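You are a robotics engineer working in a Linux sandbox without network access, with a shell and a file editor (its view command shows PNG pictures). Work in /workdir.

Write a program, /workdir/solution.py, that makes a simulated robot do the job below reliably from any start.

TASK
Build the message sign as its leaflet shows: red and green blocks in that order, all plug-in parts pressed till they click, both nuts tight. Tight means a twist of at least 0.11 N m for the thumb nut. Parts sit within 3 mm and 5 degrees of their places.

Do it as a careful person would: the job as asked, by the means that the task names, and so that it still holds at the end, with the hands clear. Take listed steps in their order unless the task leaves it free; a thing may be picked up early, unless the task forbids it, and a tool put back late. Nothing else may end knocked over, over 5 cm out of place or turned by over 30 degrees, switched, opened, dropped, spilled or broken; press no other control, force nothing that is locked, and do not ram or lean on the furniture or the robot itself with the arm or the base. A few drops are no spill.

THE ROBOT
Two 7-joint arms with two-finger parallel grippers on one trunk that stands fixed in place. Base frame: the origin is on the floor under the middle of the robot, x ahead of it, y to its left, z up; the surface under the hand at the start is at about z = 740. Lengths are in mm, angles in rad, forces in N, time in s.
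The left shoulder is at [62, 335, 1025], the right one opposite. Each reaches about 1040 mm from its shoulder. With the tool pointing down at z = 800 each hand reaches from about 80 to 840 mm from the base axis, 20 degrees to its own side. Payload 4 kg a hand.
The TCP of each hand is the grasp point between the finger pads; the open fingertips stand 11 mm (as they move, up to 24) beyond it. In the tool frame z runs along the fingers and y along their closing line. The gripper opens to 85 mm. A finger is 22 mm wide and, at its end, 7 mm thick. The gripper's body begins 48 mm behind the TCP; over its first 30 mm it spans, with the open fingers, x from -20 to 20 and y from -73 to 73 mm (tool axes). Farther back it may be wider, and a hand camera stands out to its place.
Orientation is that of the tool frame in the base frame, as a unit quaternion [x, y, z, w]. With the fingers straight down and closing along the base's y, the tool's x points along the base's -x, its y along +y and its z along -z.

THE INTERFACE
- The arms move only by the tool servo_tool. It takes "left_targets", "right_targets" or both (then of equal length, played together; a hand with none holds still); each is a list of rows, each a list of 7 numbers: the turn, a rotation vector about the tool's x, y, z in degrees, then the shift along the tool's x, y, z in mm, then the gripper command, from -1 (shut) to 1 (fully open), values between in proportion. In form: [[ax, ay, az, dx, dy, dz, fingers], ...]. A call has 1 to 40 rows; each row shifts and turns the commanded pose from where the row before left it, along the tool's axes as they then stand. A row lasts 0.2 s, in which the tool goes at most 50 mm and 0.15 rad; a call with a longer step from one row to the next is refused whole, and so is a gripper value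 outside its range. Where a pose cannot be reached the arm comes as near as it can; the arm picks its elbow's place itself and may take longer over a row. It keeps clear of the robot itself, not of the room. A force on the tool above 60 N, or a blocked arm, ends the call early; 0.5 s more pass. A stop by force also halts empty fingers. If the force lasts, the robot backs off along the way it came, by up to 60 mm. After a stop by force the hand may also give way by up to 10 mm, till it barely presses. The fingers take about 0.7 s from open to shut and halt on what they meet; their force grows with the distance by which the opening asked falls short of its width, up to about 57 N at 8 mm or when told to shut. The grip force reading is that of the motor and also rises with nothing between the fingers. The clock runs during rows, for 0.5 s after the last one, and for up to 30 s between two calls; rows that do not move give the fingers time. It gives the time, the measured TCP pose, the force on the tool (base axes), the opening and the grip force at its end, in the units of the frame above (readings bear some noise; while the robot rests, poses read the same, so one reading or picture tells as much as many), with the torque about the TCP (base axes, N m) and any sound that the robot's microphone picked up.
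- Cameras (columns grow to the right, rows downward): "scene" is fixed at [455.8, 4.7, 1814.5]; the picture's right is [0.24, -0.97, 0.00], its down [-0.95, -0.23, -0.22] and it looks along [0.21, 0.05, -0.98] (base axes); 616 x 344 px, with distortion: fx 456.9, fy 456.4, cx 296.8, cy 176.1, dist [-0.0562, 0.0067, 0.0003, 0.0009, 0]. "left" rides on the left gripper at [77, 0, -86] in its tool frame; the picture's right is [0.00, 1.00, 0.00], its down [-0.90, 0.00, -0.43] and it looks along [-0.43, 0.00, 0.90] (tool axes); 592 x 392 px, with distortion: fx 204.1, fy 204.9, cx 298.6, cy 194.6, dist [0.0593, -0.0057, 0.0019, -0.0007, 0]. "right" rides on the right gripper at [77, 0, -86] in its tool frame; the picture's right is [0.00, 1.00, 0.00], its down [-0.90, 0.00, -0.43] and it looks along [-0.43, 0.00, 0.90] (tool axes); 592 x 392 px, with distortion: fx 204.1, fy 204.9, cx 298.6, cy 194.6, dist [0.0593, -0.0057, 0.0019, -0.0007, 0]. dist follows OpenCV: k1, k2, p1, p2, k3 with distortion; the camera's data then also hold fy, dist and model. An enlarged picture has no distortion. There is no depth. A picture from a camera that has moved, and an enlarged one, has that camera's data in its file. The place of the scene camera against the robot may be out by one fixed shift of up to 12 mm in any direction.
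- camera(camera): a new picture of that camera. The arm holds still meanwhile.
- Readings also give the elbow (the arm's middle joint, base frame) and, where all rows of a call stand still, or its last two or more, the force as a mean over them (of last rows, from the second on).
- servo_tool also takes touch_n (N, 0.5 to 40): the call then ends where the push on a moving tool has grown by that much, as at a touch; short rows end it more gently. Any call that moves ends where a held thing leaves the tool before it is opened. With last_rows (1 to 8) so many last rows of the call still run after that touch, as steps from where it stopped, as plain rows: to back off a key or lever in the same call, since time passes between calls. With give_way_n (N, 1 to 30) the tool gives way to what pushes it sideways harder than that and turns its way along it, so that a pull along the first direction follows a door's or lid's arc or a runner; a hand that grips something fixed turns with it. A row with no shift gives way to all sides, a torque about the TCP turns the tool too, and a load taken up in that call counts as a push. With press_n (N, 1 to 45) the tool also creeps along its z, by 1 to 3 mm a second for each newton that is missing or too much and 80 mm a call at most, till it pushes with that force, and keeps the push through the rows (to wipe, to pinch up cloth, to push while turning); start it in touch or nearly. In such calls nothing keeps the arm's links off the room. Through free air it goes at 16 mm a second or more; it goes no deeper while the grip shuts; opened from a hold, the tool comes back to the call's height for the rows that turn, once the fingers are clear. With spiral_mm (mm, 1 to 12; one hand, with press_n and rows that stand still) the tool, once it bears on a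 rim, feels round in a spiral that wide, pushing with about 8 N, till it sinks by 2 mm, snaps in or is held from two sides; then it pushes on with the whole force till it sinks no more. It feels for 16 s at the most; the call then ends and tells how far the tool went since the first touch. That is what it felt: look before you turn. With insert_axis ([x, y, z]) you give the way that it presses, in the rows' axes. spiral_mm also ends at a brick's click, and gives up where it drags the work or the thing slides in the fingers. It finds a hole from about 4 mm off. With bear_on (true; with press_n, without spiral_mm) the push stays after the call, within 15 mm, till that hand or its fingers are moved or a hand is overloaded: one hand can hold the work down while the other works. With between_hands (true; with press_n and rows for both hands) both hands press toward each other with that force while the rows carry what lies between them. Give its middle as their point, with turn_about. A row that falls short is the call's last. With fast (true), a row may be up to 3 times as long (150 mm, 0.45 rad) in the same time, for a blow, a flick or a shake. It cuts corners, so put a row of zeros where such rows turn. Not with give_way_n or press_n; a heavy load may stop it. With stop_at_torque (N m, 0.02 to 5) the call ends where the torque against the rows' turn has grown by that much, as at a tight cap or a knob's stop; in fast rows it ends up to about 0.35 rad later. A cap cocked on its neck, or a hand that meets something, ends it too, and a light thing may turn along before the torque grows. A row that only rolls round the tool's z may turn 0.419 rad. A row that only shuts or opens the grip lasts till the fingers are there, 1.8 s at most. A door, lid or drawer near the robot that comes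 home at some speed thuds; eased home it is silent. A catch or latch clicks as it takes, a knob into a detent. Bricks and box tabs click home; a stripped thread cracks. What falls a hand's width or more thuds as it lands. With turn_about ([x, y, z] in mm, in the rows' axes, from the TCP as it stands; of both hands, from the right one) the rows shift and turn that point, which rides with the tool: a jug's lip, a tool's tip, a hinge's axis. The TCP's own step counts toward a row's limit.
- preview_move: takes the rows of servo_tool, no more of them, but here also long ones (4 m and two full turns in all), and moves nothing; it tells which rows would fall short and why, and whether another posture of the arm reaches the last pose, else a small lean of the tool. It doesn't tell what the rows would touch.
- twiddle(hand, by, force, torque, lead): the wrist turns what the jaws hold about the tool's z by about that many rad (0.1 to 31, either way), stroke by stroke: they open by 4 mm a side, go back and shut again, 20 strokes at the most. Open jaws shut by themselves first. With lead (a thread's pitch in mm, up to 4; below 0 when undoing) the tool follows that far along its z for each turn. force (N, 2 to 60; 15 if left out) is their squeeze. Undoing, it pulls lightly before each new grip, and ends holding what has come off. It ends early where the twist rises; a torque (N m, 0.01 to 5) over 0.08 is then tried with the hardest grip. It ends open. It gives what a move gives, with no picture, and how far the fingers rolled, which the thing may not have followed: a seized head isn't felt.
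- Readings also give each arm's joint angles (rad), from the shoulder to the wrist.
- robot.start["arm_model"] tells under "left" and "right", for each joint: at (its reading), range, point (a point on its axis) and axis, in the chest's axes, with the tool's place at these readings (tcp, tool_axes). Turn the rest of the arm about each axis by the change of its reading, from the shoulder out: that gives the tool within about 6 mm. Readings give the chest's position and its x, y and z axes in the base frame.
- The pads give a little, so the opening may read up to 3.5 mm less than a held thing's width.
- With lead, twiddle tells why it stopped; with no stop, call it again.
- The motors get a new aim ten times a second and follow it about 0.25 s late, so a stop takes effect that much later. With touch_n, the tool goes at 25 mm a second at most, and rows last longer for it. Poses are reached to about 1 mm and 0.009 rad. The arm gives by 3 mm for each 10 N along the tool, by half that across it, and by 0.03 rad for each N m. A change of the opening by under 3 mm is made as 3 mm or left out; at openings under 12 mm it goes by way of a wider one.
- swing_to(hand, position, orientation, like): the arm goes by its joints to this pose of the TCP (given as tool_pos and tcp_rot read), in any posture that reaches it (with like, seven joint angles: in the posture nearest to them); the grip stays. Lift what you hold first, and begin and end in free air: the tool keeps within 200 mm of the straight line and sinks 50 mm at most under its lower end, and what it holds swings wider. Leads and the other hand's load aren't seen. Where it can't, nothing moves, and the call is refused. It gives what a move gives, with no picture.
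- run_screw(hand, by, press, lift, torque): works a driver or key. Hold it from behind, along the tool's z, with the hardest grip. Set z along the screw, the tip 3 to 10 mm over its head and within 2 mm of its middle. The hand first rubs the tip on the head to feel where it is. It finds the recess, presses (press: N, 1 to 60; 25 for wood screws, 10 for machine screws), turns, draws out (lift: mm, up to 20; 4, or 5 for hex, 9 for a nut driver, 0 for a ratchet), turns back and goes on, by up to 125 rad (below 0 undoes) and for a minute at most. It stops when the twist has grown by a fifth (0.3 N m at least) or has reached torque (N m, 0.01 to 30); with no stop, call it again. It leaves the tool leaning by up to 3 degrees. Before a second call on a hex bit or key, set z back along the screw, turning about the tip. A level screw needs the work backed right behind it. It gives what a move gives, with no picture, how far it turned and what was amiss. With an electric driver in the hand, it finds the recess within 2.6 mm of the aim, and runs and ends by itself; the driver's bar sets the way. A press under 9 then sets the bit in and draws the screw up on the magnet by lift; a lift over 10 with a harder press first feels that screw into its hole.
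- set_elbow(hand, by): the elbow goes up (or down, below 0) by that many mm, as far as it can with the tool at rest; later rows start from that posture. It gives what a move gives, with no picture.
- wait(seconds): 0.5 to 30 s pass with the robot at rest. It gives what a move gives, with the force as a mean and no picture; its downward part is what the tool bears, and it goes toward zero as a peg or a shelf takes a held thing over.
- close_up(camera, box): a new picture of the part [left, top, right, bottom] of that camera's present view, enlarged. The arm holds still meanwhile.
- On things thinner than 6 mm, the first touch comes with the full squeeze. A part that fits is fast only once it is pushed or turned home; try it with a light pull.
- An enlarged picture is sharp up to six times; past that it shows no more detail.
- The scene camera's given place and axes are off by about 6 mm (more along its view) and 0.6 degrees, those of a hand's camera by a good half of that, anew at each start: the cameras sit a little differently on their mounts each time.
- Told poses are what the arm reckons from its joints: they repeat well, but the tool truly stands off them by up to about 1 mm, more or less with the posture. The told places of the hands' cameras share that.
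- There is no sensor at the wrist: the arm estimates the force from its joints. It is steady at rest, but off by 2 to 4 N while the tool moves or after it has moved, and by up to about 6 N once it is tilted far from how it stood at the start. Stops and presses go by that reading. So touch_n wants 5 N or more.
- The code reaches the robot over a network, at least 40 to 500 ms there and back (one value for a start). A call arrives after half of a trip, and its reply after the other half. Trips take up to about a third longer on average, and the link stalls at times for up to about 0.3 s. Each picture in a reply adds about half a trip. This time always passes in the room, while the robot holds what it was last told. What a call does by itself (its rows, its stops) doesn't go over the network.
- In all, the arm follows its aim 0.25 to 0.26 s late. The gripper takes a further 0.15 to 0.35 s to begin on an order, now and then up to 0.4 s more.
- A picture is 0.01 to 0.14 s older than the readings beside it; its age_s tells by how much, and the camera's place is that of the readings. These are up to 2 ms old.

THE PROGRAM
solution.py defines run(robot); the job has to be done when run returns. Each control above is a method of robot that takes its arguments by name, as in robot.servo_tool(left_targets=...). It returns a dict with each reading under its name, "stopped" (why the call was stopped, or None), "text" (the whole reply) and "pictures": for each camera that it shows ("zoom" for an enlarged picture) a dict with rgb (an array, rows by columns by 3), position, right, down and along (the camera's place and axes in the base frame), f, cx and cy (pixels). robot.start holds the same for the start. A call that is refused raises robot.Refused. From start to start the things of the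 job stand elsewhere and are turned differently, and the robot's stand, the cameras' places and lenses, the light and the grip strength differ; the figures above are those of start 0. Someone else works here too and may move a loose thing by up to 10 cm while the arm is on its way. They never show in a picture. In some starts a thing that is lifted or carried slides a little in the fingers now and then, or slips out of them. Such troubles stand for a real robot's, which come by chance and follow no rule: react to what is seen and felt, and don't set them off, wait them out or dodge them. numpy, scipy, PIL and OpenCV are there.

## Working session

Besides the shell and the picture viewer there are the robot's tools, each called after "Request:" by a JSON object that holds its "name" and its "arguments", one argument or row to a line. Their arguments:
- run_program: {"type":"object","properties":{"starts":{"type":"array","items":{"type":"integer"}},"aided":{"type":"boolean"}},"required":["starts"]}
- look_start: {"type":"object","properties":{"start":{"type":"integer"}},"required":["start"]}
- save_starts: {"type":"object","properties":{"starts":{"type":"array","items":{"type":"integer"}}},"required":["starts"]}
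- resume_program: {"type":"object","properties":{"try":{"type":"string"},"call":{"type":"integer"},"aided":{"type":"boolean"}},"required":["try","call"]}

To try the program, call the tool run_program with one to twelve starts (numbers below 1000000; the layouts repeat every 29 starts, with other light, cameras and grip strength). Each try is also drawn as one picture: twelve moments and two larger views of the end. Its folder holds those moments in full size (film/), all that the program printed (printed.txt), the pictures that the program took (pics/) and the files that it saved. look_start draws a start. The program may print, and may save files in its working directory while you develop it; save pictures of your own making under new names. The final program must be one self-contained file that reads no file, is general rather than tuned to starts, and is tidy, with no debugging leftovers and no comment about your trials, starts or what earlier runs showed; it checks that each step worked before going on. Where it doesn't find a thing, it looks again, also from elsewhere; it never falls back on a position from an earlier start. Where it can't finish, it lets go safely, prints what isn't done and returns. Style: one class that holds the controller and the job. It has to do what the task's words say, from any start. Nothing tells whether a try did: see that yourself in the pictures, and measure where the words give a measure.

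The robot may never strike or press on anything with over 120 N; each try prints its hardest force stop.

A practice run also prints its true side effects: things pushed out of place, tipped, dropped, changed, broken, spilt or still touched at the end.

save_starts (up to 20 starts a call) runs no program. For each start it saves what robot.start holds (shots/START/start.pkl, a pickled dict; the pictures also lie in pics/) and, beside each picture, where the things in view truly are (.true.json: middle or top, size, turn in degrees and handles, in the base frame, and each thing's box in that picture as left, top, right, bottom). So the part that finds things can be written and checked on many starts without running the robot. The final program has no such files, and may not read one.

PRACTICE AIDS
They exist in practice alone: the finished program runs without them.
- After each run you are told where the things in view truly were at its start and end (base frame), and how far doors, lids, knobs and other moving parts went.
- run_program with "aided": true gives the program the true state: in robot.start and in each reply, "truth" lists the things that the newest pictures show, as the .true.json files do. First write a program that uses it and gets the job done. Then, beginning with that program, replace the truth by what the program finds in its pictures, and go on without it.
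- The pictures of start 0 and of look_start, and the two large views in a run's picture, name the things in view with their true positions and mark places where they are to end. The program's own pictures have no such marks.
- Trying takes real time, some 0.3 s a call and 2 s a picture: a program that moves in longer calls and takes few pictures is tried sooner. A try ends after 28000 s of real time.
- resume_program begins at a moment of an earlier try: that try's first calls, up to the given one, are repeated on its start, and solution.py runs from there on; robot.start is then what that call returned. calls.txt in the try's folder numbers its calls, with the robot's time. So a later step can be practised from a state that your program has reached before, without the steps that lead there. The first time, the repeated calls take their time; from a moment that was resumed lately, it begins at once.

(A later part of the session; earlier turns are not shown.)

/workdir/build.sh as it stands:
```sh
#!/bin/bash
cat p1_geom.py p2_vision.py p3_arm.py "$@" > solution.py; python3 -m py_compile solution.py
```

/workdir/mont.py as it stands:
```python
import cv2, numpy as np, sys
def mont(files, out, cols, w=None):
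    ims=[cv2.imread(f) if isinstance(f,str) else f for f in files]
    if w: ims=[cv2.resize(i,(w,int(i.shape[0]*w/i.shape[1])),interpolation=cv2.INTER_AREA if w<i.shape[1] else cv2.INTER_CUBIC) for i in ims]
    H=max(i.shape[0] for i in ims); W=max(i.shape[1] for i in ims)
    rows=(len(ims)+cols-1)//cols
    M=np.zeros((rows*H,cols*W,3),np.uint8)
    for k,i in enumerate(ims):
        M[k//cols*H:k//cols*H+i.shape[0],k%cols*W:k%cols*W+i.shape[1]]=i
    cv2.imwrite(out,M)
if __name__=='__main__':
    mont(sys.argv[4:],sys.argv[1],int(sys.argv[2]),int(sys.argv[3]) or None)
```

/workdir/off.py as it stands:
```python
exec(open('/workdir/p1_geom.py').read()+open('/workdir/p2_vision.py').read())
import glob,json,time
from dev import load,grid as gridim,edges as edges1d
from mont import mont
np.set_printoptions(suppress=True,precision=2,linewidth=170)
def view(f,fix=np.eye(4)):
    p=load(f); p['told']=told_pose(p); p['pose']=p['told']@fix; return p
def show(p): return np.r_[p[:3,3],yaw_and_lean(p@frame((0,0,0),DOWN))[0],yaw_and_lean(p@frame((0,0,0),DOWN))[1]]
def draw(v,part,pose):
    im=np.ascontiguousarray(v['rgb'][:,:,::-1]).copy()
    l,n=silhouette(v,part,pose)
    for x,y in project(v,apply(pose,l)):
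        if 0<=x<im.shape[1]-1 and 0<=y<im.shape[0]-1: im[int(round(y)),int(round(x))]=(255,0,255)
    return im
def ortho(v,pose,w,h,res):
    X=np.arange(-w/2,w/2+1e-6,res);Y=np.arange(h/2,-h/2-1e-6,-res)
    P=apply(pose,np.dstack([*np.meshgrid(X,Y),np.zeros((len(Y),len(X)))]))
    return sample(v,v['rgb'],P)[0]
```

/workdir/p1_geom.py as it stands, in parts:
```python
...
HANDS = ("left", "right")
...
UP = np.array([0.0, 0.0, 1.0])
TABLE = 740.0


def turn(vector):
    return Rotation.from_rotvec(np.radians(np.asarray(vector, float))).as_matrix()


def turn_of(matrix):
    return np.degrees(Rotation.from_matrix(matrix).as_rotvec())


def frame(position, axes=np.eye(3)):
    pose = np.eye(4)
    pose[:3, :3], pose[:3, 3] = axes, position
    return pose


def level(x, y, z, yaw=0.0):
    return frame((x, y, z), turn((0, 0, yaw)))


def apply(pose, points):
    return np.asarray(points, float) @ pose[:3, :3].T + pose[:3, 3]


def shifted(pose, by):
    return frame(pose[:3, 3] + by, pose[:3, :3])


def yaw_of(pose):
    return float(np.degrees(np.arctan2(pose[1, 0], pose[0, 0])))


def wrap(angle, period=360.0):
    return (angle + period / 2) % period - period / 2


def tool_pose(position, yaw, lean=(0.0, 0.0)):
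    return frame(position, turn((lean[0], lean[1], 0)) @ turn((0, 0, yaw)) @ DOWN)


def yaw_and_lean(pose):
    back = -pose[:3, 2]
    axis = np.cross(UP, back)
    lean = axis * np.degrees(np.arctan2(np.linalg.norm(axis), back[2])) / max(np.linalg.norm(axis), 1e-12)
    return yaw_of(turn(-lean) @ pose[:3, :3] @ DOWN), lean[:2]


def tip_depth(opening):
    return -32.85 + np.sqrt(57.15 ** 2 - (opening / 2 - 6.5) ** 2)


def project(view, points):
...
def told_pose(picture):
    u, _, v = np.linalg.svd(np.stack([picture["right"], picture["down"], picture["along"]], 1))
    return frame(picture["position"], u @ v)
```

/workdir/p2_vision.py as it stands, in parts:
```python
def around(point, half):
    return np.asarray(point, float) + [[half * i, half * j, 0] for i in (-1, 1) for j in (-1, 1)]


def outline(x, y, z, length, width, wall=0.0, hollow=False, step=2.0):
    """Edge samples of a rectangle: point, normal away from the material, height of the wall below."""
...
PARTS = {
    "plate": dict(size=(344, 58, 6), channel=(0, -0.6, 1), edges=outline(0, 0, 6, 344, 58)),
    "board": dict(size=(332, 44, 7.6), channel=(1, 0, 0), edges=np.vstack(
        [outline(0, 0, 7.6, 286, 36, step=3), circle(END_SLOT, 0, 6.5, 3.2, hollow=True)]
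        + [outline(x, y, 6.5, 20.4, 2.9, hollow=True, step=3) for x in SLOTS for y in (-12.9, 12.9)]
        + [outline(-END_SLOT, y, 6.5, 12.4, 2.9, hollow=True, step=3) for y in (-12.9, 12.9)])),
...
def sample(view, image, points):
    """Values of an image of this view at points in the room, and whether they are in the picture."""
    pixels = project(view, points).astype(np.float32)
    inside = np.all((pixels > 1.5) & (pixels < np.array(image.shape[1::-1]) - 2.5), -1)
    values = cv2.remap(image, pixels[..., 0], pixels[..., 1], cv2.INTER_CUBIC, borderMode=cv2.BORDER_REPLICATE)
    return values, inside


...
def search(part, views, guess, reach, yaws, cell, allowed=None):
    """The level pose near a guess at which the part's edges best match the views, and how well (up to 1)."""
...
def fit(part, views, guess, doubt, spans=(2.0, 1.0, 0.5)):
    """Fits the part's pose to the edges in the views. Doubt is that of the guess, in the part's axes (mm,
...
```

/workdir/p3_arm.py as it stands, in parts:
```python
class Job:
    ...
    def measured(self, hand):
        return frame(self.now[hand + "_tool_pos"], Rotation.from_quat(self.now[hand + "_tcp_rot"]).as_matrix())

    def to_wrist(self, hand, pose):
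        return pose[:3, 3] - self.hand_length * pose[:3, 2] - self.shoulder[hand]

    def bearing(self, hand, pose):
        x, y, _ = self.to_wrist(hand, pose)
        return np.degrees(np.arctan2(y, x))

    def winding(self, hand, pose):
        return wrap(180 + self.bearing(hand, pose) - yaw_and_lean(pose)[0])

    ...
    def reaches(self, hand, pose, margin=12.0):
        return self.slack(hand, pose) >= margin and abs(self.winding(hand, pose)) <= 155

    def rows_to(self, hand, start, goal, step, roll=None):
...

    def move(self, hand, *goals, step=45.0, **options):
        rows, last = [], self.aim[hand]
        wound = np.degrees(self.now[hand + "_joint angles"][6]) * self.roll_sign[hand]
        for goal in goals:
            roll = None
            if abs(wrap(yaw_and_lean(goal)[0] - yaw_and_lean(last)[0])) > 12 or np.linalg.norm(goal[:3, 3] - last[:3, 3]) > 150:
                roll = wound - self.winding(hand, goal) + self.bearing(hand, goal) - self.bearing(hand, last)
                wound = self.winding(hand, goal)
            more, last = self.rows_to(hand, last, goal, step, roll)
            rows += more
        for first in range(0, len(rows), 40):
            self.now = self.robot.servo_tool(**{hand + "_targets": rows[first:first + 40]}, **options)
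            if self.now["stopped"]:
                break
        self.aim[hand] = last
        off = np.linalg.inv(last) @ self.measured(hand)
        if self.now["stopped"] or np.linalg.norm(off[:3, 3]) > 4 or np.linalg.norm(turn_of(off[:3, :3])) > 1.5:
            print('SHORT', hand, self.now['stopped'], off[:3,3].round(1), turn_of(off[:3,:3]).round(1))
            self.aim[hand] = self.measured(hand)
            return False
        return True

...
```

View /workdir/tmp/m.png

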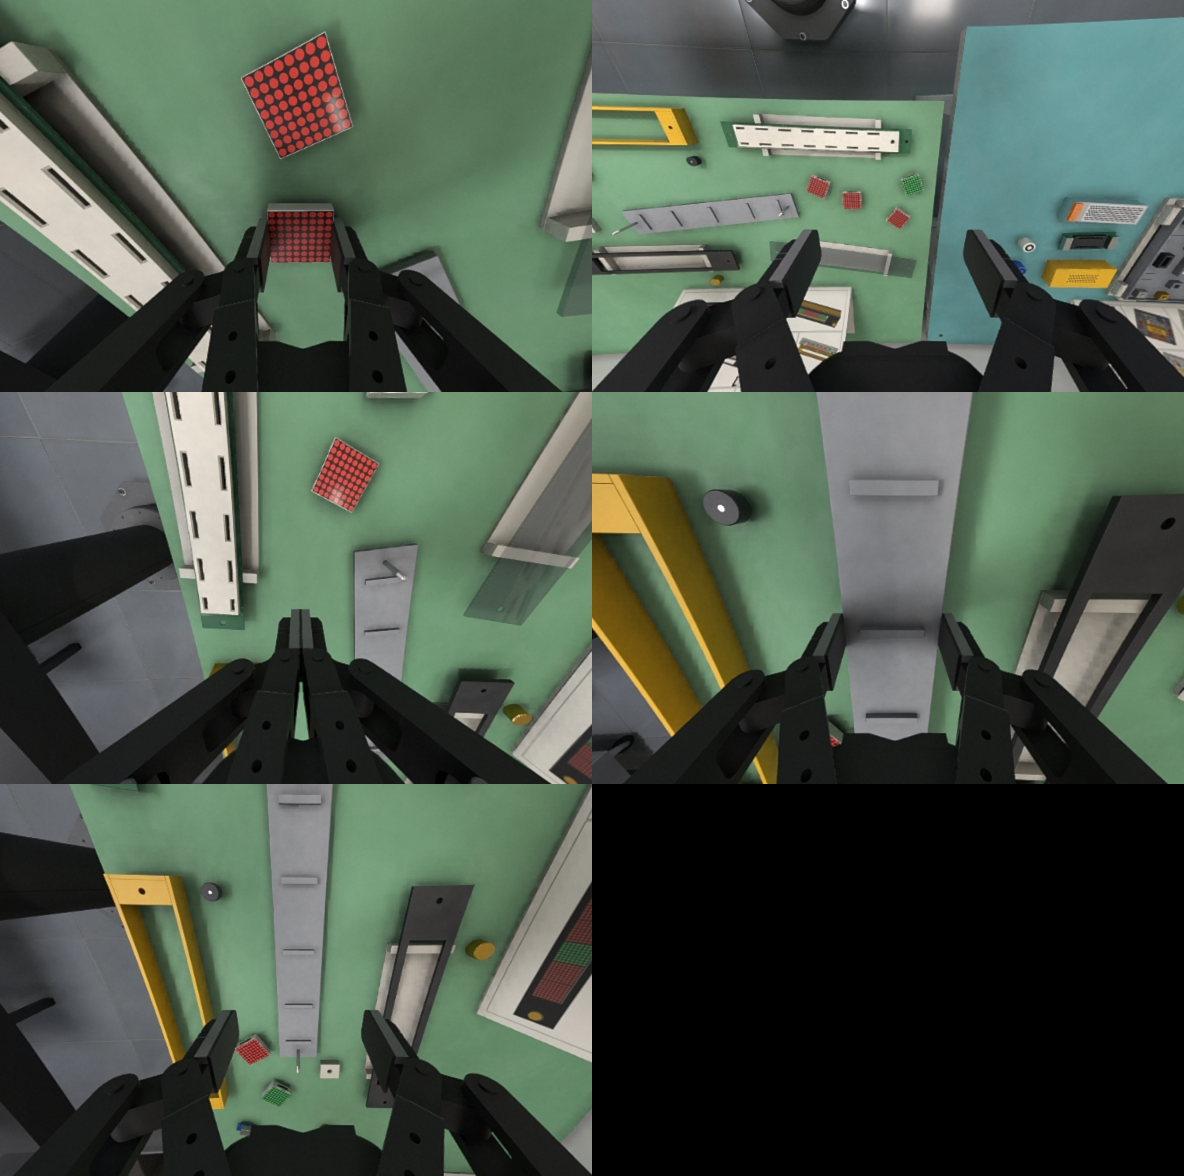

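```bash
cd /workdir; cat >> p1_geom.py <<'E'
def hand_boxes(opening):
    """Boxes that cover the gripper in its tool frame, each as a middle and half sizes; the camera's is last."""
    tip = tip_depth(opening)
    fingers = [box for side in (-1, 1) for box in (((0, side * (opening / 2 + 4), tip - 19), (11, 4, 19)),
                                                   ((0, side * (opening / 2 + 15), tip - 48), (14, 16, 18)))]
    return fingers + [((0, 0, -63), (20, 73, 15)), ((0, 0, -190), (45, 45, 112)), ((75, 0, -105), (25, 40, 22))]


E
python3 - <<'E'
s=open('/workdir/p3_arm.py').read()
a=s.index('    def move(self'); 
s=s[:a]+'''    def move(self, hand, *goals, step=45.0, rest=0, **options):
        """Takes the tool through the goals, with the wrist rolling the way that it has room for."""
        rows, last, still = [], self.aim[hand], [[0, 0, 0, 0, 0, 0, self.fingers[hand]]]
        wound = np.degrees(self.now[hand + "_joint angles"][6]) * self.roll_sign[hand]
        for goal in goals:
            roll = None
            if abs(wrap(yaw_and_lean(goal)[0] - yaw_and_lean(last)[0])) > 12 or distance(goal, last) > 150:
                roll = wound - self.winding(hand, goal) + self.bearing(hand, goal) - self.bearing(hand, last)
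                wound = self.winding(hand, goal)
            more, last = self.rows_to(hand, last, goal, step, roll)
            rows += (still if rows else []) + more
        rows += still * rest
        self.heard = ""
        for first in range(0, len(rows), 40):
            self.now = self.robot.servo_tool(**{hand + "_targets": rows[first:first + 40]}, **options)
            self.heard += self.now["text"]
            if self.now["stopped"]:
                break
        self.aim[hand] = last
        if self.now["stopped"] or distance(last, self.measured(hand)) > 4 or angle(last, self.measured(hand)) > 1.5:
            if not options: print('SHORT', hand, self.now['stopped'], distance(last, self.measured(hand)), angle(last, self.measured(hand))) #DBG
            self.aim[hand] = self.measured(hand)
            return False
        return True

    def raised(self, hand, pose, height):
        """The pose lifted to a height and, where the arm is too short for that, drawn in toward the shoulder."""
        pose = shifted(pose, UP * max(0.0, height - pose[2, 3]))
        x, y, z = self.to_wrist(hand, pose)
        room = np.sqrt((self.arm_length - 6) ** 2 - z ** 2)
        return shifted(pose, np.array([x, y, 0]) * min(0.0, room / np.hypot(x, y) - 1))

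    def travel(self, hand, goal):
        """Goes to a pose over the top of everything on the table, once the other hand is out of the way."""
        self.park(HANDS[hand == "left"])
        start = self.aim[hand]
        if start[2, 3] < CRUISE - 5:
            self.move(hand, self.raised(hand, start, CRUISE))
        return self.move(hand, self.raised(hand, goal, CRUISE), goal)

    def park(self, hand):
        side = 1 if hand == "left" else -1
        spot = tool_pose((430, side * 520, 1000), -side * 90)
        if distance(self.aim[hand], spot) > 10:
            self.move(hand, self.raised(hand, self.aim[hand], CRUISE + 40), spot)

    def settle(self, hand, goal, shift=0.3, tilt=0.25):
        """Moves to a pose and works off what friction in the joints leaves of the way."""
        self.move(hand, goal, step=20)
        for k in range(6):
            actual = self.measured(hand)
            if distance(actual, goal) < shift and angle(actual, goal) < tilt:
                break
            print('   settle',k,(actual[:3,3]-goal[:3,3]).round(2),turn_of(actual[:3,:3]@goal[:3,:3].T).round(2)) #DBG
            self.move(hand, goal @ np.linalg.inv(actual) @ self.aim[hand])

    def grip(self, hand, opening):
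        self.fingers[hand] = float(np.clip(opening / 42.5 - 1, -1, 1))
        self.now = self.robot.servo_tool(**{hand + "_targets": [[0, 0, 0, 0, 0, 0, self.fingers[hand]]]})
        return self.now[hand + "_finger_gap"]

    def shoot(self, hand, points=None):
        """A picture from a hand's camera, enlarged to these points, with its true place and the hand's outline."""
        box = size = np.array([0, 0, *self.lens[hand]["size"]])
        if points is not None:
            eye = self.measured(hand) @ self.mount[hand] @ self.fix[hand]
            pixels = project(dict(self.lens[hand], pose=eye), points)
            box = np.clip([*pixels.min(0), *pixels.max(0)], [0, 0, 40, 40], [*(size[2:] - 40), *size[2:]])
        picture = self.robot.close_up(camera=hand, box=[int(round(side)) for side in box])["pictures"]["zoom"]
        told = told_pose(picture)
        tool = told @ np.linalg.inv(self.mount[hand])
        boxes = [(tool @ frame(middle), np.add(half, 1.0))
                 for middle, half in hand_boxes(np.clip(self.now[hand + "_finger_gap"], 0, 85))[:-1]]
        return dict(picture, told=told, pose=told @ self.fix[hand], tool=tool, boxes=boxes)

    def viewpoint(self, hand, point, span, yaw, tilt, lean=(0, 0)):
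        """The tool's pose that has a point this far from the camera and this far off the tool's axis."""
        pose = tool_pose((0, 0, 0), yaw, lean)
        sight = pose[:3, :3] @ turn((0, -tilt, 0)) @ UP
        return shifted(pose, np.asarray(point, float) - span * sight - (pose @ self.mount[hand])[:3, 3])

    def outward(self, hand, point):
        x, y = np.asarray(point)[:2] - self.shoulder[hand][:2]
        return np.degrees(np.arctan2(y, x))

    def calibrate(self, hand, thing):
        """Finds how the camera sits on its hand from views of one block from all sides."""
        part, views, marks = PARTS[thing["kind"]], [], []
        corners = around((0, 0, 14), 17)
        ahead = self.outward(hand, thing["pose"][:3, 3])
        for roll, span, tilt, lean in CALIBRATION:
            top = thing["pose"][:3, 3] + 14 * UP
            pose = self.viewpoint(hand, top, span, 180 + ahead + roll, tilt, leaning(ahead, lean))
            if not self.reaches(hand, pose):
                continue
            self.travel(hand, pose)
            view = self.shoot(hand, around(top, 34))
            guess, score = search(part, [view], thing["pose"], (14, 14), np.arange(0, 90, 3), 0.5)
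            guess = level(*guess[:3, 3], yaw_of(thing["pose"]) + wrap(yaw_of(guess) - yaw_of(thing["pose"]), 90))
            pose, agree, _ = fit(part, [view], guess, (3, 3, 3, 2, 2, 3), spans=(1.0, 0.6, 0.4))
            print('  calib',hand,round(score,2),round(agree,2),pose[:3,3]) #DBG
            if agree > 0.7:
                if not views:
                    thing["pose"] = level(*pose[:2, 3], TABLE, yaw_of(pose))
                views.append(view)
                marks.append(project(view, apply(pose, corners)))
        if len(views) < 6:
            return False

        def misses(x):
            fix, block = frame(x[:3], turn(x[3:6])), level(x[6], x[7], TABLE, x[8])
            return np.concatenate([(project(dict(view, pose=view["told"] @ fix), apply(block, corners)) - mark).ravel()
                                   * distance(view["told"], block) / view["f"]
                                   for view, mark in zip(views, marks)] + [x[:3] / 30, x[3:6] / 4])

        best = least_squares(misses, [0] * 6 + [*thing["pose"][:2, 3], yaw_of(thing["pose"])], loss="soft_l1", f_scale=0.3)
        print('calib',hand,best.x.round(3),np.abs(best.fun).max().round(2),best.fun.std().round(2)) #DBG
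        if np.percentile(np.abs(best.fun), 90) > 0.8:
            return False
        self.fix[hand] = frame(best.x[:3], turn(best.x[3:6]))
        thing["pose"] = level(best.x[6], best.x[7], TABLE, best.x[8])
        return True

'''
open('/workdir/p3_arm.py','w').write(s)
s=open('/workdir/p1_geom.py').read()
s=s.replace('''TABLE = 740.0
''','''TABLE = 740.0
CRUISE = 840.0
CALIBRATION = ((-90, 180, 15, 0), (-90, 300, 25, 0), (0, 300, 5, 0), (0, 180, 32, 0), (0, 200, 20, 22),
               (90, 200, 20, 22), (90, 180, 15, 0), (90, 300, 25, 0))
''').replace('''def yaw_of(pose):''','''def distance(first, second):
    return float(np.linalg.norm(first[:3, 3] - second[:3, 3]))


def angle(first, second):
    return float(np.linalg.norm(turn_of(first[:3, :3].T @ second[:3, :3])))


def leaning(heading, by):
    """The lean that makes the fingers point toward a heading, by so many degrees."""
    return by * np.array([np.sin(np.radians(heading)), -np.cos(np.radians(heading))])


def yaw_of(pose):''')
open('/workdir/p1_geom.py','w').write(s)
E
cat > ex7.py <<'E'
def run(robot):
    np.set_printoptions(suppress=True,precision=2,linewidth=170)
    j=Job(robot)
    print(j.calibrate('left',dict(kind='red',pose=level(600,216,740,-115))))
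    def two(h,p,r,yaws=(-90,),tilts=(8,40),span=190):
        for yaw in yaws:
            for t in tilts:
                lean=(0,0)
                for by in range(0,40,5):
                    pose=j.viewpoint(h,p,span,yaw,t,leaning(j.outward(h,p),by))
                    if j.reaches(h,pose): break
                j.travel(h,pose); j.shoot(h,around(p,r))
    two('left',(763,98,757),45,yaws=(180,),tilts=(8,))
    two('left',(818,410,757),45,yaws=(180,),tilts=(8,))
    two('left',(600,216,747),30,yaws=(155,65),tilts=(52,),span=220)
    print(j.calibrate('right',dict(kind='green',pose=level(603,-322,740,-35))))
    two('right',(543,-418,750),25,yaws=(74,164),tilts=(3,52),span=220)
    two('right',(548,-4,750),20,yaws=(180,),tilts=(3,52),span=220)
    two('right',(692,-428,750),20,yaws=(180,),tilts=(3,52),span=220)
    two('right',(488,-310,764),45,yaws=(180,),tilts=(3,))
    two('right',(488,-16,764),45,yaws=(180,),tilts=(3,))
    two('right',(784,-300,759),55,yaws=(180,),tilts=(3,40))
    for p in([600,-100,830],[640,-150,810],[560,50,790],[680,-200,800]):
        j.travel('right',tool_pose(np.add(p,(0,0,30)),90)); j.settle('right',tool_pose(p,90),0.15,0.12); print(j.now['clock'])
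E
./build.sh ex7.py
```

```text
(no output)
```

Request:
{"name": "run_program", "arguments": {
  "starts": [0],
  "aided": true
}}

```text
start 0: the program ran to its end; ended at 188 s after 109 calls; force stops 0; side effects: none; picture: runs/010_start0/film.png
truly, at the start (base frame, mm): sign back plate middle [665.0, -13.0, 764.0], turned -83.0 degrees; driver board middle [503.0, 236.0, 758.0], turned -92.0 degrees; sign surround middle [488.0, -163.0, 752.0], turned -90.0 degrees; sign window middle [791.0, 254.0, 755.0], turned -100.0 degrees; sign bezel middle [784.0, -171.0, 756.0], turned -90.0 degrees; green dot matrix block middle [595.0, 409.0, 747.0], turned 109.0 degrees; red dot matrix block middle [676.0, 381.0, 747.0], turned -37.0 degrees; red dot matrix block middle [570.0, -224.0, 747.0], turned -148.0 degrees; green dot matrix block middle [603.0, -322.0, 747.0], turned -35.0 degrees; red dot matrix block middle [600.0, 216.0, 747.0], turned -115.0 degrees; red dot matrix block middle [631.0, 282.0, 747.0], turned -91.0 degrees; controller card middle [543.0, -418.0, 747.0], turned 74.0 degrees; buzzer middle [548.0, -4.0, 748.0], turned 95.0 degrees; thumb nut middle [854.0, -69.0, 747.0], turned 180.0 degrees; thumb nut middle [692.0, -428.0, 747.0], turned -108.0 degrees; parts rest middle [503.0, 236.0, 747.0], turned -92.0 degrees
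truly, at the end (base frame, mm): sign back plate middle [665.0, -13.0, 764.0], turned -83.0 degrees; driver board middle [503.0, 236.0, 758.0], turned -92.0 degrees; sign surround middle [488.0, -163.0, 752.0], turned -90.0 degrees; sign window middle [791.0, 254.0, 755.0], turned -100.0 degrees; sign bezel middle [784.0, -171.0, 756.0], turned -90.0 degrees; green dot matrix block middle [595.0, 409.0, 747.0], turned 109.0 degrees; red dot matrix block middle [676.0, 381.0, 747.0], turned -37.0 degrees; red dot matrix block middle [570.0, -224.0, 747.0], turned -148.0 degrees; green dot matrix block middle [603.0, -322.0, 747.0], turned -35.0 degrees; red dot matrix block middle [600.0, 216.0, 747.0], turned -115.0 degrees; red dot matrix block middle [631.0, 282.0, 747.0], turned -91.0 degrees; controller card middle [543.0, -418.0, 747.0], turned 74.0 degrees; buzzer middle [548.0, -4.0, 748.0], turned 95.0 degrees; thumb nut middle [854.0, -69.0, 747.0], turned 180.0 degrees; thumb nut middle [765.0, -436.0, 747.0], turned -109.0 degrees; buzzer holder middle [690.0, -270.0, 745.0], turned -90.0 degrees
  calib left 0.78 1.0 [599.44 216.57 739.04]
  calib left 0.81 1.0 [600.1  216.89 739.54]
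  calib left 0.82 1.0 [598.84 215.56 739.11]
  calib left 0.8 1.0 [599.14 215.32 739.53]
  calib left 0.78 1.0 [599.4  215.36 739.32]
  calib left 0.78 1.0 [600.56 214.65 739.67]
  calib left 0.78 1.0 [600.5  214.61 739.23]
  calib left 0.8 1.0 [600.12 214.27 739.4 ]
calib left [  -1.18    0.24   -0.62    0.21    0.17   -0.04  600.04  215.65 -115.4 ] 0.24 0.08
True
  calib right 0.78 1.0 [ 601.34 -317.59  741.5 ]
  calib right 0.78 1.0 [ 601.55 -317.23  740.97]
  calib right 0.81 1.0 [ 599.01 -323.72  741.5 ]
  calib right 0.72 1.0 [ 598.56 -323.39  741.26]
  calib right 0.78 1.0 [ 598.21 -323.37  739.42]
  calib right 0.8 1.0 [ 603.6  -326.25  741.89]
  calib right 0.8 1.0 [ 604.73 -326.38  741.56]
  calib right 0.81 1.0 [ 604.51 -326.22  740.76]
calib right [  -1.52   -5.17   -0.5    -0.16    0.03   -0.2   603.   -321.89  -34.77] 0.29 0.13
True
   settle 0 [ 0.2 -0.3 -0.1] [-0.   -0.16  0.  ]
   settle 1 [ 0.5 -0.2  0.2] [-0.16  0.32  0.  ]
   settle 2 [-1.3  0.5 -0.1] [ 0.49 -0.    0.  ]
   settle 3 [ 0.6 -0.2  0.4] [-0.   -0.16  0.  ]
   settle 4 [ 0.7  0.  -0.1] [-0.08  0.24 -0.16]
   settle 5 [-0.7  0.  -0.2] [-0.   -0.16  0.  ]
153.6
   settle 0 [-0.2  0.  -0.5] [-0.   -0.16  0.  ]
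   settle 1 [-0.3 -0.2  0.1] [-0.   -0.16  0.  ]
   settle 2 [ 0.9 -0.2  0.1] [-0.24  0.41  0.  ]
   settle 3 [-0.5  0.1  0.7] [ 0.49 -0.    0.  ]
   settle 4 [-0.1  0.  -0.6] [-0.   -0.16  0.  ]
   settle 5 [ 0.  -0.1  0.5] [-0.24  0.41  0.  ]
164.2
   settle 0 [ 0.2  0.  -0.4] [-0.   -0.16  0.  ]
   settle 1 [ 0.1 -0.1  1. ] [-0.   -0.16  0.  ]
   settle 2 [0.3 0.2 0.1] [-0.08  0.41  0.  ]
   settle 3 [-1.1 -0.5 -0.3] [-0.   -0.16  0.  ]
   settle 4 [0.9 0.4 0.3] [-0.   -0.16  0.  ]
   settle 5 [-0.3  0.1 -0.5] [0.32 0.49 0.  ]
175.6
   settle 0 [-0.2  0.   0.1] [-0.   -0.16  0.  ]
   settle 1 [ 0.3  0.  -0.1] [-0.   -0.16  0.  ]
   settle 2 [0.4 0.  0.5] [-0.16  0.32  0.  ]
   settle 3 [-0.1 -0.4 -0.5] [ 0.32 -0.    0.  ]
   settle 4 [-0.8  0.9  0.2] [0.24 0.08 0.  ]
   settle 5 [ 0.6 -0.2  0.3] [-0.16  0.    0.  ]
187.5
```

```bash
cd /workdir; F=(runs/010_start0/pics/*zoom.png); python3 mont.py tmp/m.png 4 330 ${F[@]:8:4} ${F[@]:20}; echo ${F[@]##*/}
```

```text
005_zoom.png 007_zoom.png 010_zoom.png 012_zoom.png 016_zoom.png 018_zoom.png 021_zoom.png 023_zoom.png 026_zoom.png 028_zoom.png 031_zoom.png 035_zoom.png 039_zoom.png 042_zoom.png 044_zoom.png 047_zoom.png 050_zoom.png 053_zoom.png 055_zoom.png 058_zoom.png 061_zoom.png 063_zoom.png 067_zoom.png 069_zoom.png 073_zoom.png 075_zoom.png 079_zoom.png 081_zoom.png 085_zoom.png 087_zoom.png 090_zoom.png 092_zoom.png
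```

View /workdir/tmp/m.png

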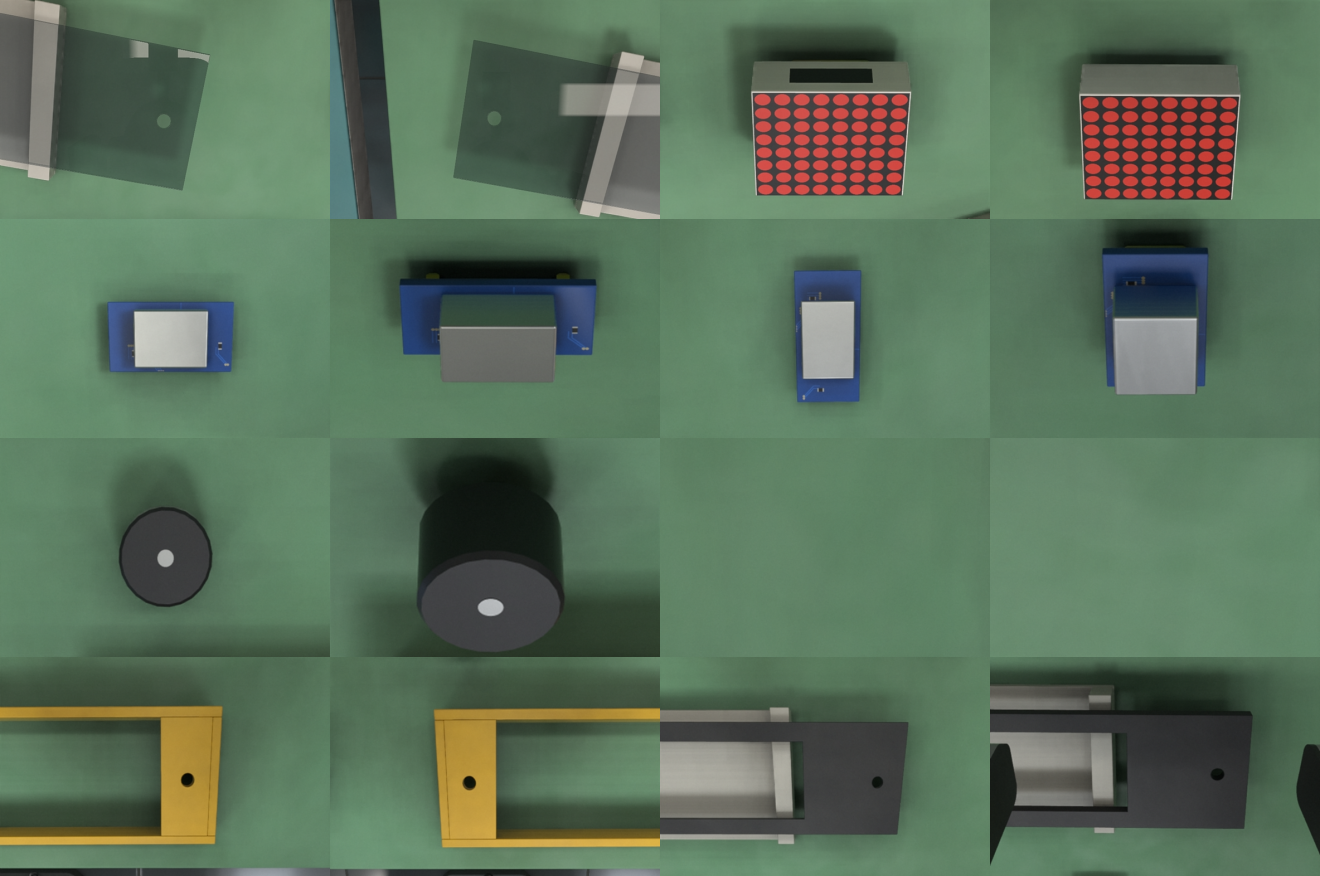

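```bash
cd /workdir; cat > tmp/a.py <<'E'
import sys; sys.path.insert(0,'/workdir')
exec(open('/workdir/off.py').read())
FL=frame([-1.18,.24,-.62],turn([.21,.17,-.04])); FR=frame([-1.52,-5.17,-.5],turn([-.16,.03,-.2]))
V=lambda n,f: view(f'runs/010_start0/pics/{n:03d}_zoom.png',f)
def prof(name,v,pose,axis,off,lo,hi,ch=(1/3,1/3,1/3)):
    t=np.arange(lo,hi,0.05); P=np.zeros((5,len(t),3)); P[...,axis]=t; P[...,1-axis]=off+np.linspace(-.5,.5,5)[:,None]
    val,ins=sample(v,v['rgb'].astype(np.float32)@np.float32(ch),apply(pose,P)); val=gaussian_filter1d(val.mean(0),2)
    print(name,'axis',axis,'eye',apply(np.linalg.inv(pose),v['pose'][:3,3]).round(),edges1d(val*3,t,9))
for n in (79,81):
    p=level(488,-163,764,90); s=-1 if n==79 else 1
    prof('sur',V(n,FR),p,0,0,*sorted((s*135,s*180)),(1,0,0)); prof('sur',V(n,FR),p,1,s*130,-35,35,(1,0,0)); prof('sur',V(n,FR),p,1,s*158,-35,35,(1,0,0))
for n in (85,87):
    p=level(784,-171,759,90); prof('bez',V(n,FR),p,0,0,-180,-105); prof('bez',V(n,FR),p,1,-90,-35,35); prof('bez',V(n,FR),p,1,-158,-35,35)
for n,s in ((26,-1),(28,1)):
    p=level(791,254,757,80); prof('win',V(n,FL),p,0,0,*sorted((s*145,s*180)),(0,1,0)); prof('win',V(n,FL),p,1,s*158,-35,35,(0,1,0))
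for n in (58,61,63,67):
    for z in (754,746.6):
        p=level(543,-418,z,74); ch=(1,0,0) if z==754 else (0,1,-1); prof(f'card{z}',V(n,FR),p,0,0 if z==754 else 16,-16,16,ch); prof(f'card{z}',V(n,FR),p,1,0 if z==754 else 7,-24,24,ch)
for n in (69,73):
    p=level(548,-4,755,0); prof('buz',V(n,FR),p,0,0,-14,24,(0,1,0)); prof('buz',V(n,FR),p,1,0,-14,14,(0,1,0))
for n in (68,71):
    v=view(f'runs/005_start0/pics/{n:03d}_zoom.png',FR); p=level(692,-428,755,0); prof('nut',v,p,0,0,-24,24,(1,-1,0)); prof('nut',v,p,1,0,-14,14,(1,-1,0))
p=level(600,216,754,-115)@frame((0,-19,0),turn((90,0,0))); prof('label',V(31,FL),p,0,-4.5,-22,22); prof('label',V(31,FL),p,1,0,-16,2)
p=level(600,216,754,65)@frame((0,-19,0),turn((90,0,0))); prof('label',V(31,FL),p,0,-4.5,-22,22); prof('label',V(31,FL),p,1,0,-16,2)
E
python3 tmp/a.py
```

```text
sur axis 0 eye [-265. -221.  204.] []
sur axis 1 eye [-265. -221.  204.] []
sur axis 1 eye [-265. -221.  204.] []
sur axis 0 eye [-262. -371.  135.] []
sur axis 1 eye [-262. -371.  135.] []
sur axis 1 eye [-262. -371.  135.] []
bez axis 0 eye [-138.  281.  193.] []
bez axis 1 eye [-138.  281.  193.] []
bez axis 1 eye [-138.  281.  193.] []
bez axis 0 eye [156. 281. 194.] []
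bez axis 1 eye [156. 281. 194.] []
bez axis 1 eye [156. 281. 194.] []
win axis 0 eye [-153.  -25.  188.] [(-172.17, -47), (-161.1, 35), (-155.28, -31)]
win axis 1 eye [-153.  -25.  188.] [(-28.89, -42), (-2.87, 40), (2.87, -32), (28.91, 38)]
win axis 0 eye [159. -10. 190.] [(154.59, 28), (160.4, -29), (171.45, 41)]
win axis 1 eye [159. -10. 190.] [(-28.73, -43), (-2.81, 30), (3.07, -33), (29.18, 42)]
card754 axis 0 eye [238.  12. 270.] []
card754 axis 1 eye [238.  12. 270.] []
card746.6 axis 0 eye [238.  12. 278.] []
card746.6 axis 1 eye [238.  12. 278.] []
card754 axis 0 eye [-17.  -1. 214.] [(-10.08, -31), (-9.73, 9), (-8.09, 17), (-7.45, 139), (7.94, -127), (9.4, 31)]
card754 axis 1 eye [-17.  -1. 214.] [(-18.83, -11), (-18.44, 25), (-10.96, 147), (10.14, 40), (10.56, -166), (18.08, 20)]
card746.6 axis 0 eye [-17.  -1. 222.] [(-9.87, -63), (7.68, 10), (10.15, 61)]
card746.6 axis 1 eye [-17.  -1. 222.] [(-19.21, -52), (-11.5, 23), (11.21, -30), (18.79, 54)]
card754 axis 0 eye [-179.   -2.  130.] [(-8.08, 97), (-7.57, -64), (7.47, -11)]
card754 axis 1 eye [-179.   -2.  130.] [(-18.01, -22), (-11.0, 34), (10.61, 11), (10.93, -38)]
card746.6 axis 0 eye [-179.   -2.  137.] [(-12.01, -20), (-10.26, -20), (1.4, 12), (3.48, -11), (9.81, 53)]
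card746.6 axis 1 eye [-179.   -2.  137.] [(-18.97, -71), (-11.62, 35), (11.7, -44), (16.95, 12), (18.99, 69)]
card754 axis 0 eye [  1. -17. 213.] [(-9.65, -24), (-7.65, 108), (7.72, -111), (9.79, 24)]
card754 axis 1 eye [  1. -17. 213.] [(-19.13, -16), (-18.79, 19), (-10.83, 131), (10.31, 40), (10.74, -174), (17.78, 23)]
card746.6 axis 0 eye [  1. -17. 221.] [(-10.03, -55), (1.25, 12), (3.45, -13), (9.93, 54)]
card746.6 axis 1 eye [  1. -17. 221.] [(-19.05, -54), (-10.79, 28), (11.92, -35), (16.88, 12), (18.2, -9), (18.97, 56)]
buz axis 0 eye [ 167. -463.  128.] []
buz axis 1 eye [ 167. -463.  128.] []
buz axis 0 eye [ 17.   1. 213.] [(-8.35, -90), (-7.86, 42), (-1.0, 118), (2.0, -117), (8.91, -35), (9.51, 54)]
buz axis 1 eye [ 17.   1. 213.] [(-9.26, -84), (-8.72, 34), (-1.86, 105), (1.11, -105), (8.01, -34), (8.56, 78)]
nut axis 0 eye [-56.  -3. 154.] [(-14.41, 9), (-10.7, 23), (-9.46, 11), (9.91, -26)]
nut axis 1 eye [-56.  -3. 154.] [(-10.71, 29), (9.46, -17), (10.42, -30)]
nut axis 0 eye [-162.   -0.  109.] [(-11.95, 23), (9.89, -34)]
nut axis 1 eye [-162.   -0.  109.] [(-10.81, 37), (10.56, -30)]
label axis 0 eye [  -1.  130. -193.] [(-18.94, 88), (-18.58, -159), (-18.1, 27), (-17.34, 11), (-14.46, -29), (-13.23, 27), (-12.48, 11), (-9.57, -30), (-8.46, 28), (-7.69, 12), (-4.77, -30), (-3.58, 30), (0.1, -30), (1.25, 33), (4.32, -13), (4.95, -32), (6.09, 34), (9.06, -12), (9.81, -30), (10.88, 33), (14.6, -31), (15.72, 40), (18.54, -11), (19.45, -34), (19.89, 173), (20.26, -85)]
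label axis 1 eye [  -1.  130. -193.] [(-15.13, -28), (-13.6, 26), (-12.05, -9), (-11.33, -27), (-9.84, 28), (-7.71, -25), (-6.23, 23), (-5.01, -10), (-4.34, -26), (-2.85, 25), (-1.12, -25), (-0.37, 82)]
label axis 0 eye [  1. 130. 155.] [(-19.88, 12), (-10.81, -99), (9.2, 98), (18.2, -46)]
label axis 1 eye [  1. 130. 155.] [(-9.49, 31), (-9.1, 59), (-6.93, -94), (-2.77, 97), (-0.28, 111), (0.17, -174), (0.84, 25)]
```

```bash
cd /workdir; python3 - <<'E'
s=open('tmp/a.py').read()
s=s.replace('for n in (85,87)','for n in (90,92)').replace('for n in (79,81)','for n in (85,87)').replace('n==79','n==85').replace('(58,61,63,67)','(69,)').replace('(69,73)','(75,)')
s='\n'.join(l for l in s.split('\n') if not l.startswith("p=level(600"))
s=s.replace('((26,-1),(28,1))','()').replace('(68,71)','()')
open('tmp/a.py','w').write(s)
E
python3 tmp/a.py
```

```text
sur axis 0 eye [-146.  -15.  188.] [(-171.37, 61), (-167.84, -23), (-167.35, 22), (-160.48, -80), (-159.47, -27), (-154.75, 109), (-145.69, -94)]
sur axis 1 eye [-146.  -15.  188.] [(-29.63, 77), (-25.76, -75), (-24.53, -39), (19.77, 16), (24.35, 76), (28.15, -80)]
sur axis 1 eye [-146.  -15.  188.] [(-29.68, 79), (-26.01, -49), (-25.59, 45), (-3.69, -124), (1.21, 39), (2.13, 93), (23.94, -47), (24.45, 49), (28.02, -74)]
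sur axis 0 eye [148. -15. 189.] [(146.53, 88), (155.68, -114), (161.45, 80), (168.4, -35), (168.85, 36), (172.43, -75)]
sur axis 1 eye [148. -15. 189.] [(-28.39, 86), (-24.47, -75), (-23.31, -35), (21.11, 20), (25.74, 79), (29.53, -82)]
sur axis 1 eye [148. -15. 189.] [(-28.22, 79), (-24.56, -50), (-24.12, 46), (-2.21, -132), (2.86, 49), (3.72, 90), (25.55, -53), (26.08, 50), (29.64, -79)]
bez axis 0 eye [-128.  -14.  188.] [(-171.64, -23), (-160.72, -28), (-154.68, 29), (-116.97, -11), (-111.36, 11), (-110.18, 76)]
bez axis 1 eye [-128.  -14.  188.] [(-34.69, 43), (-29.49, -60), (-20.36, 50), (18.8, -47), (19.8, 20), (28.37, 63), (31.53, -35)]
bez axis 1 eye [-128.  -14.  188.] [(-29.56, -27), (-29.13, 15), (-3.51, -32), (1.83, 13), (2.66, 25), (28.52, 28)]
bez axis 0 eye [-130. -101.  164.] [(-171.77, -24), (-160.71, -26), (-154.95, 20), (-117.02, -34), (-111.88, 24), (-110.41, 81)]
bez axis 1 eye [-130. -101.  164.] [(-31.88, -68), (-29.81, 23), (-21.13, 59), (16.2, -81), (19.1, 33), (27.86, 32)]
bez axis 1 eye [-130. -101.  164.] [(-29.86, 18), (-4.17, -27), (1.96, 30), (27.76, 31)]
card754 axis 0 eye [   1. -179.  129.] [(-9.41, -47), (-7.57, 105), (7.96, -82), (9.51, 43)]
card754 axis 1 eye [   1. -179.  129.] [(-23.76, -10), (-11.69, 108), (-11.12, -35), (9.77, -51)]
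card746.6 axis 0 eye [   1. -179.  137.] [(-9.98, -66), (-8.45, 46), (8.47, -44), (9.94, 63)]
card746.6 axis 1 eye [   1. -179.  137.] [(-21.38, -15), (-19.69, -20), (-2.68, 9), (20.79, 18)]
buz axis 0 eye [179.   1. 129.] [(-7.99, 17), (-1.29, 118), (1.67, -118), (8.74, -45)]
buz axis 1 eye [179.   1. 129.] [(-9.26, -24), (-8.78, 40), (-1.94, 143), (1.08, -141), (7.96, -24), (8.43, 30)]
```

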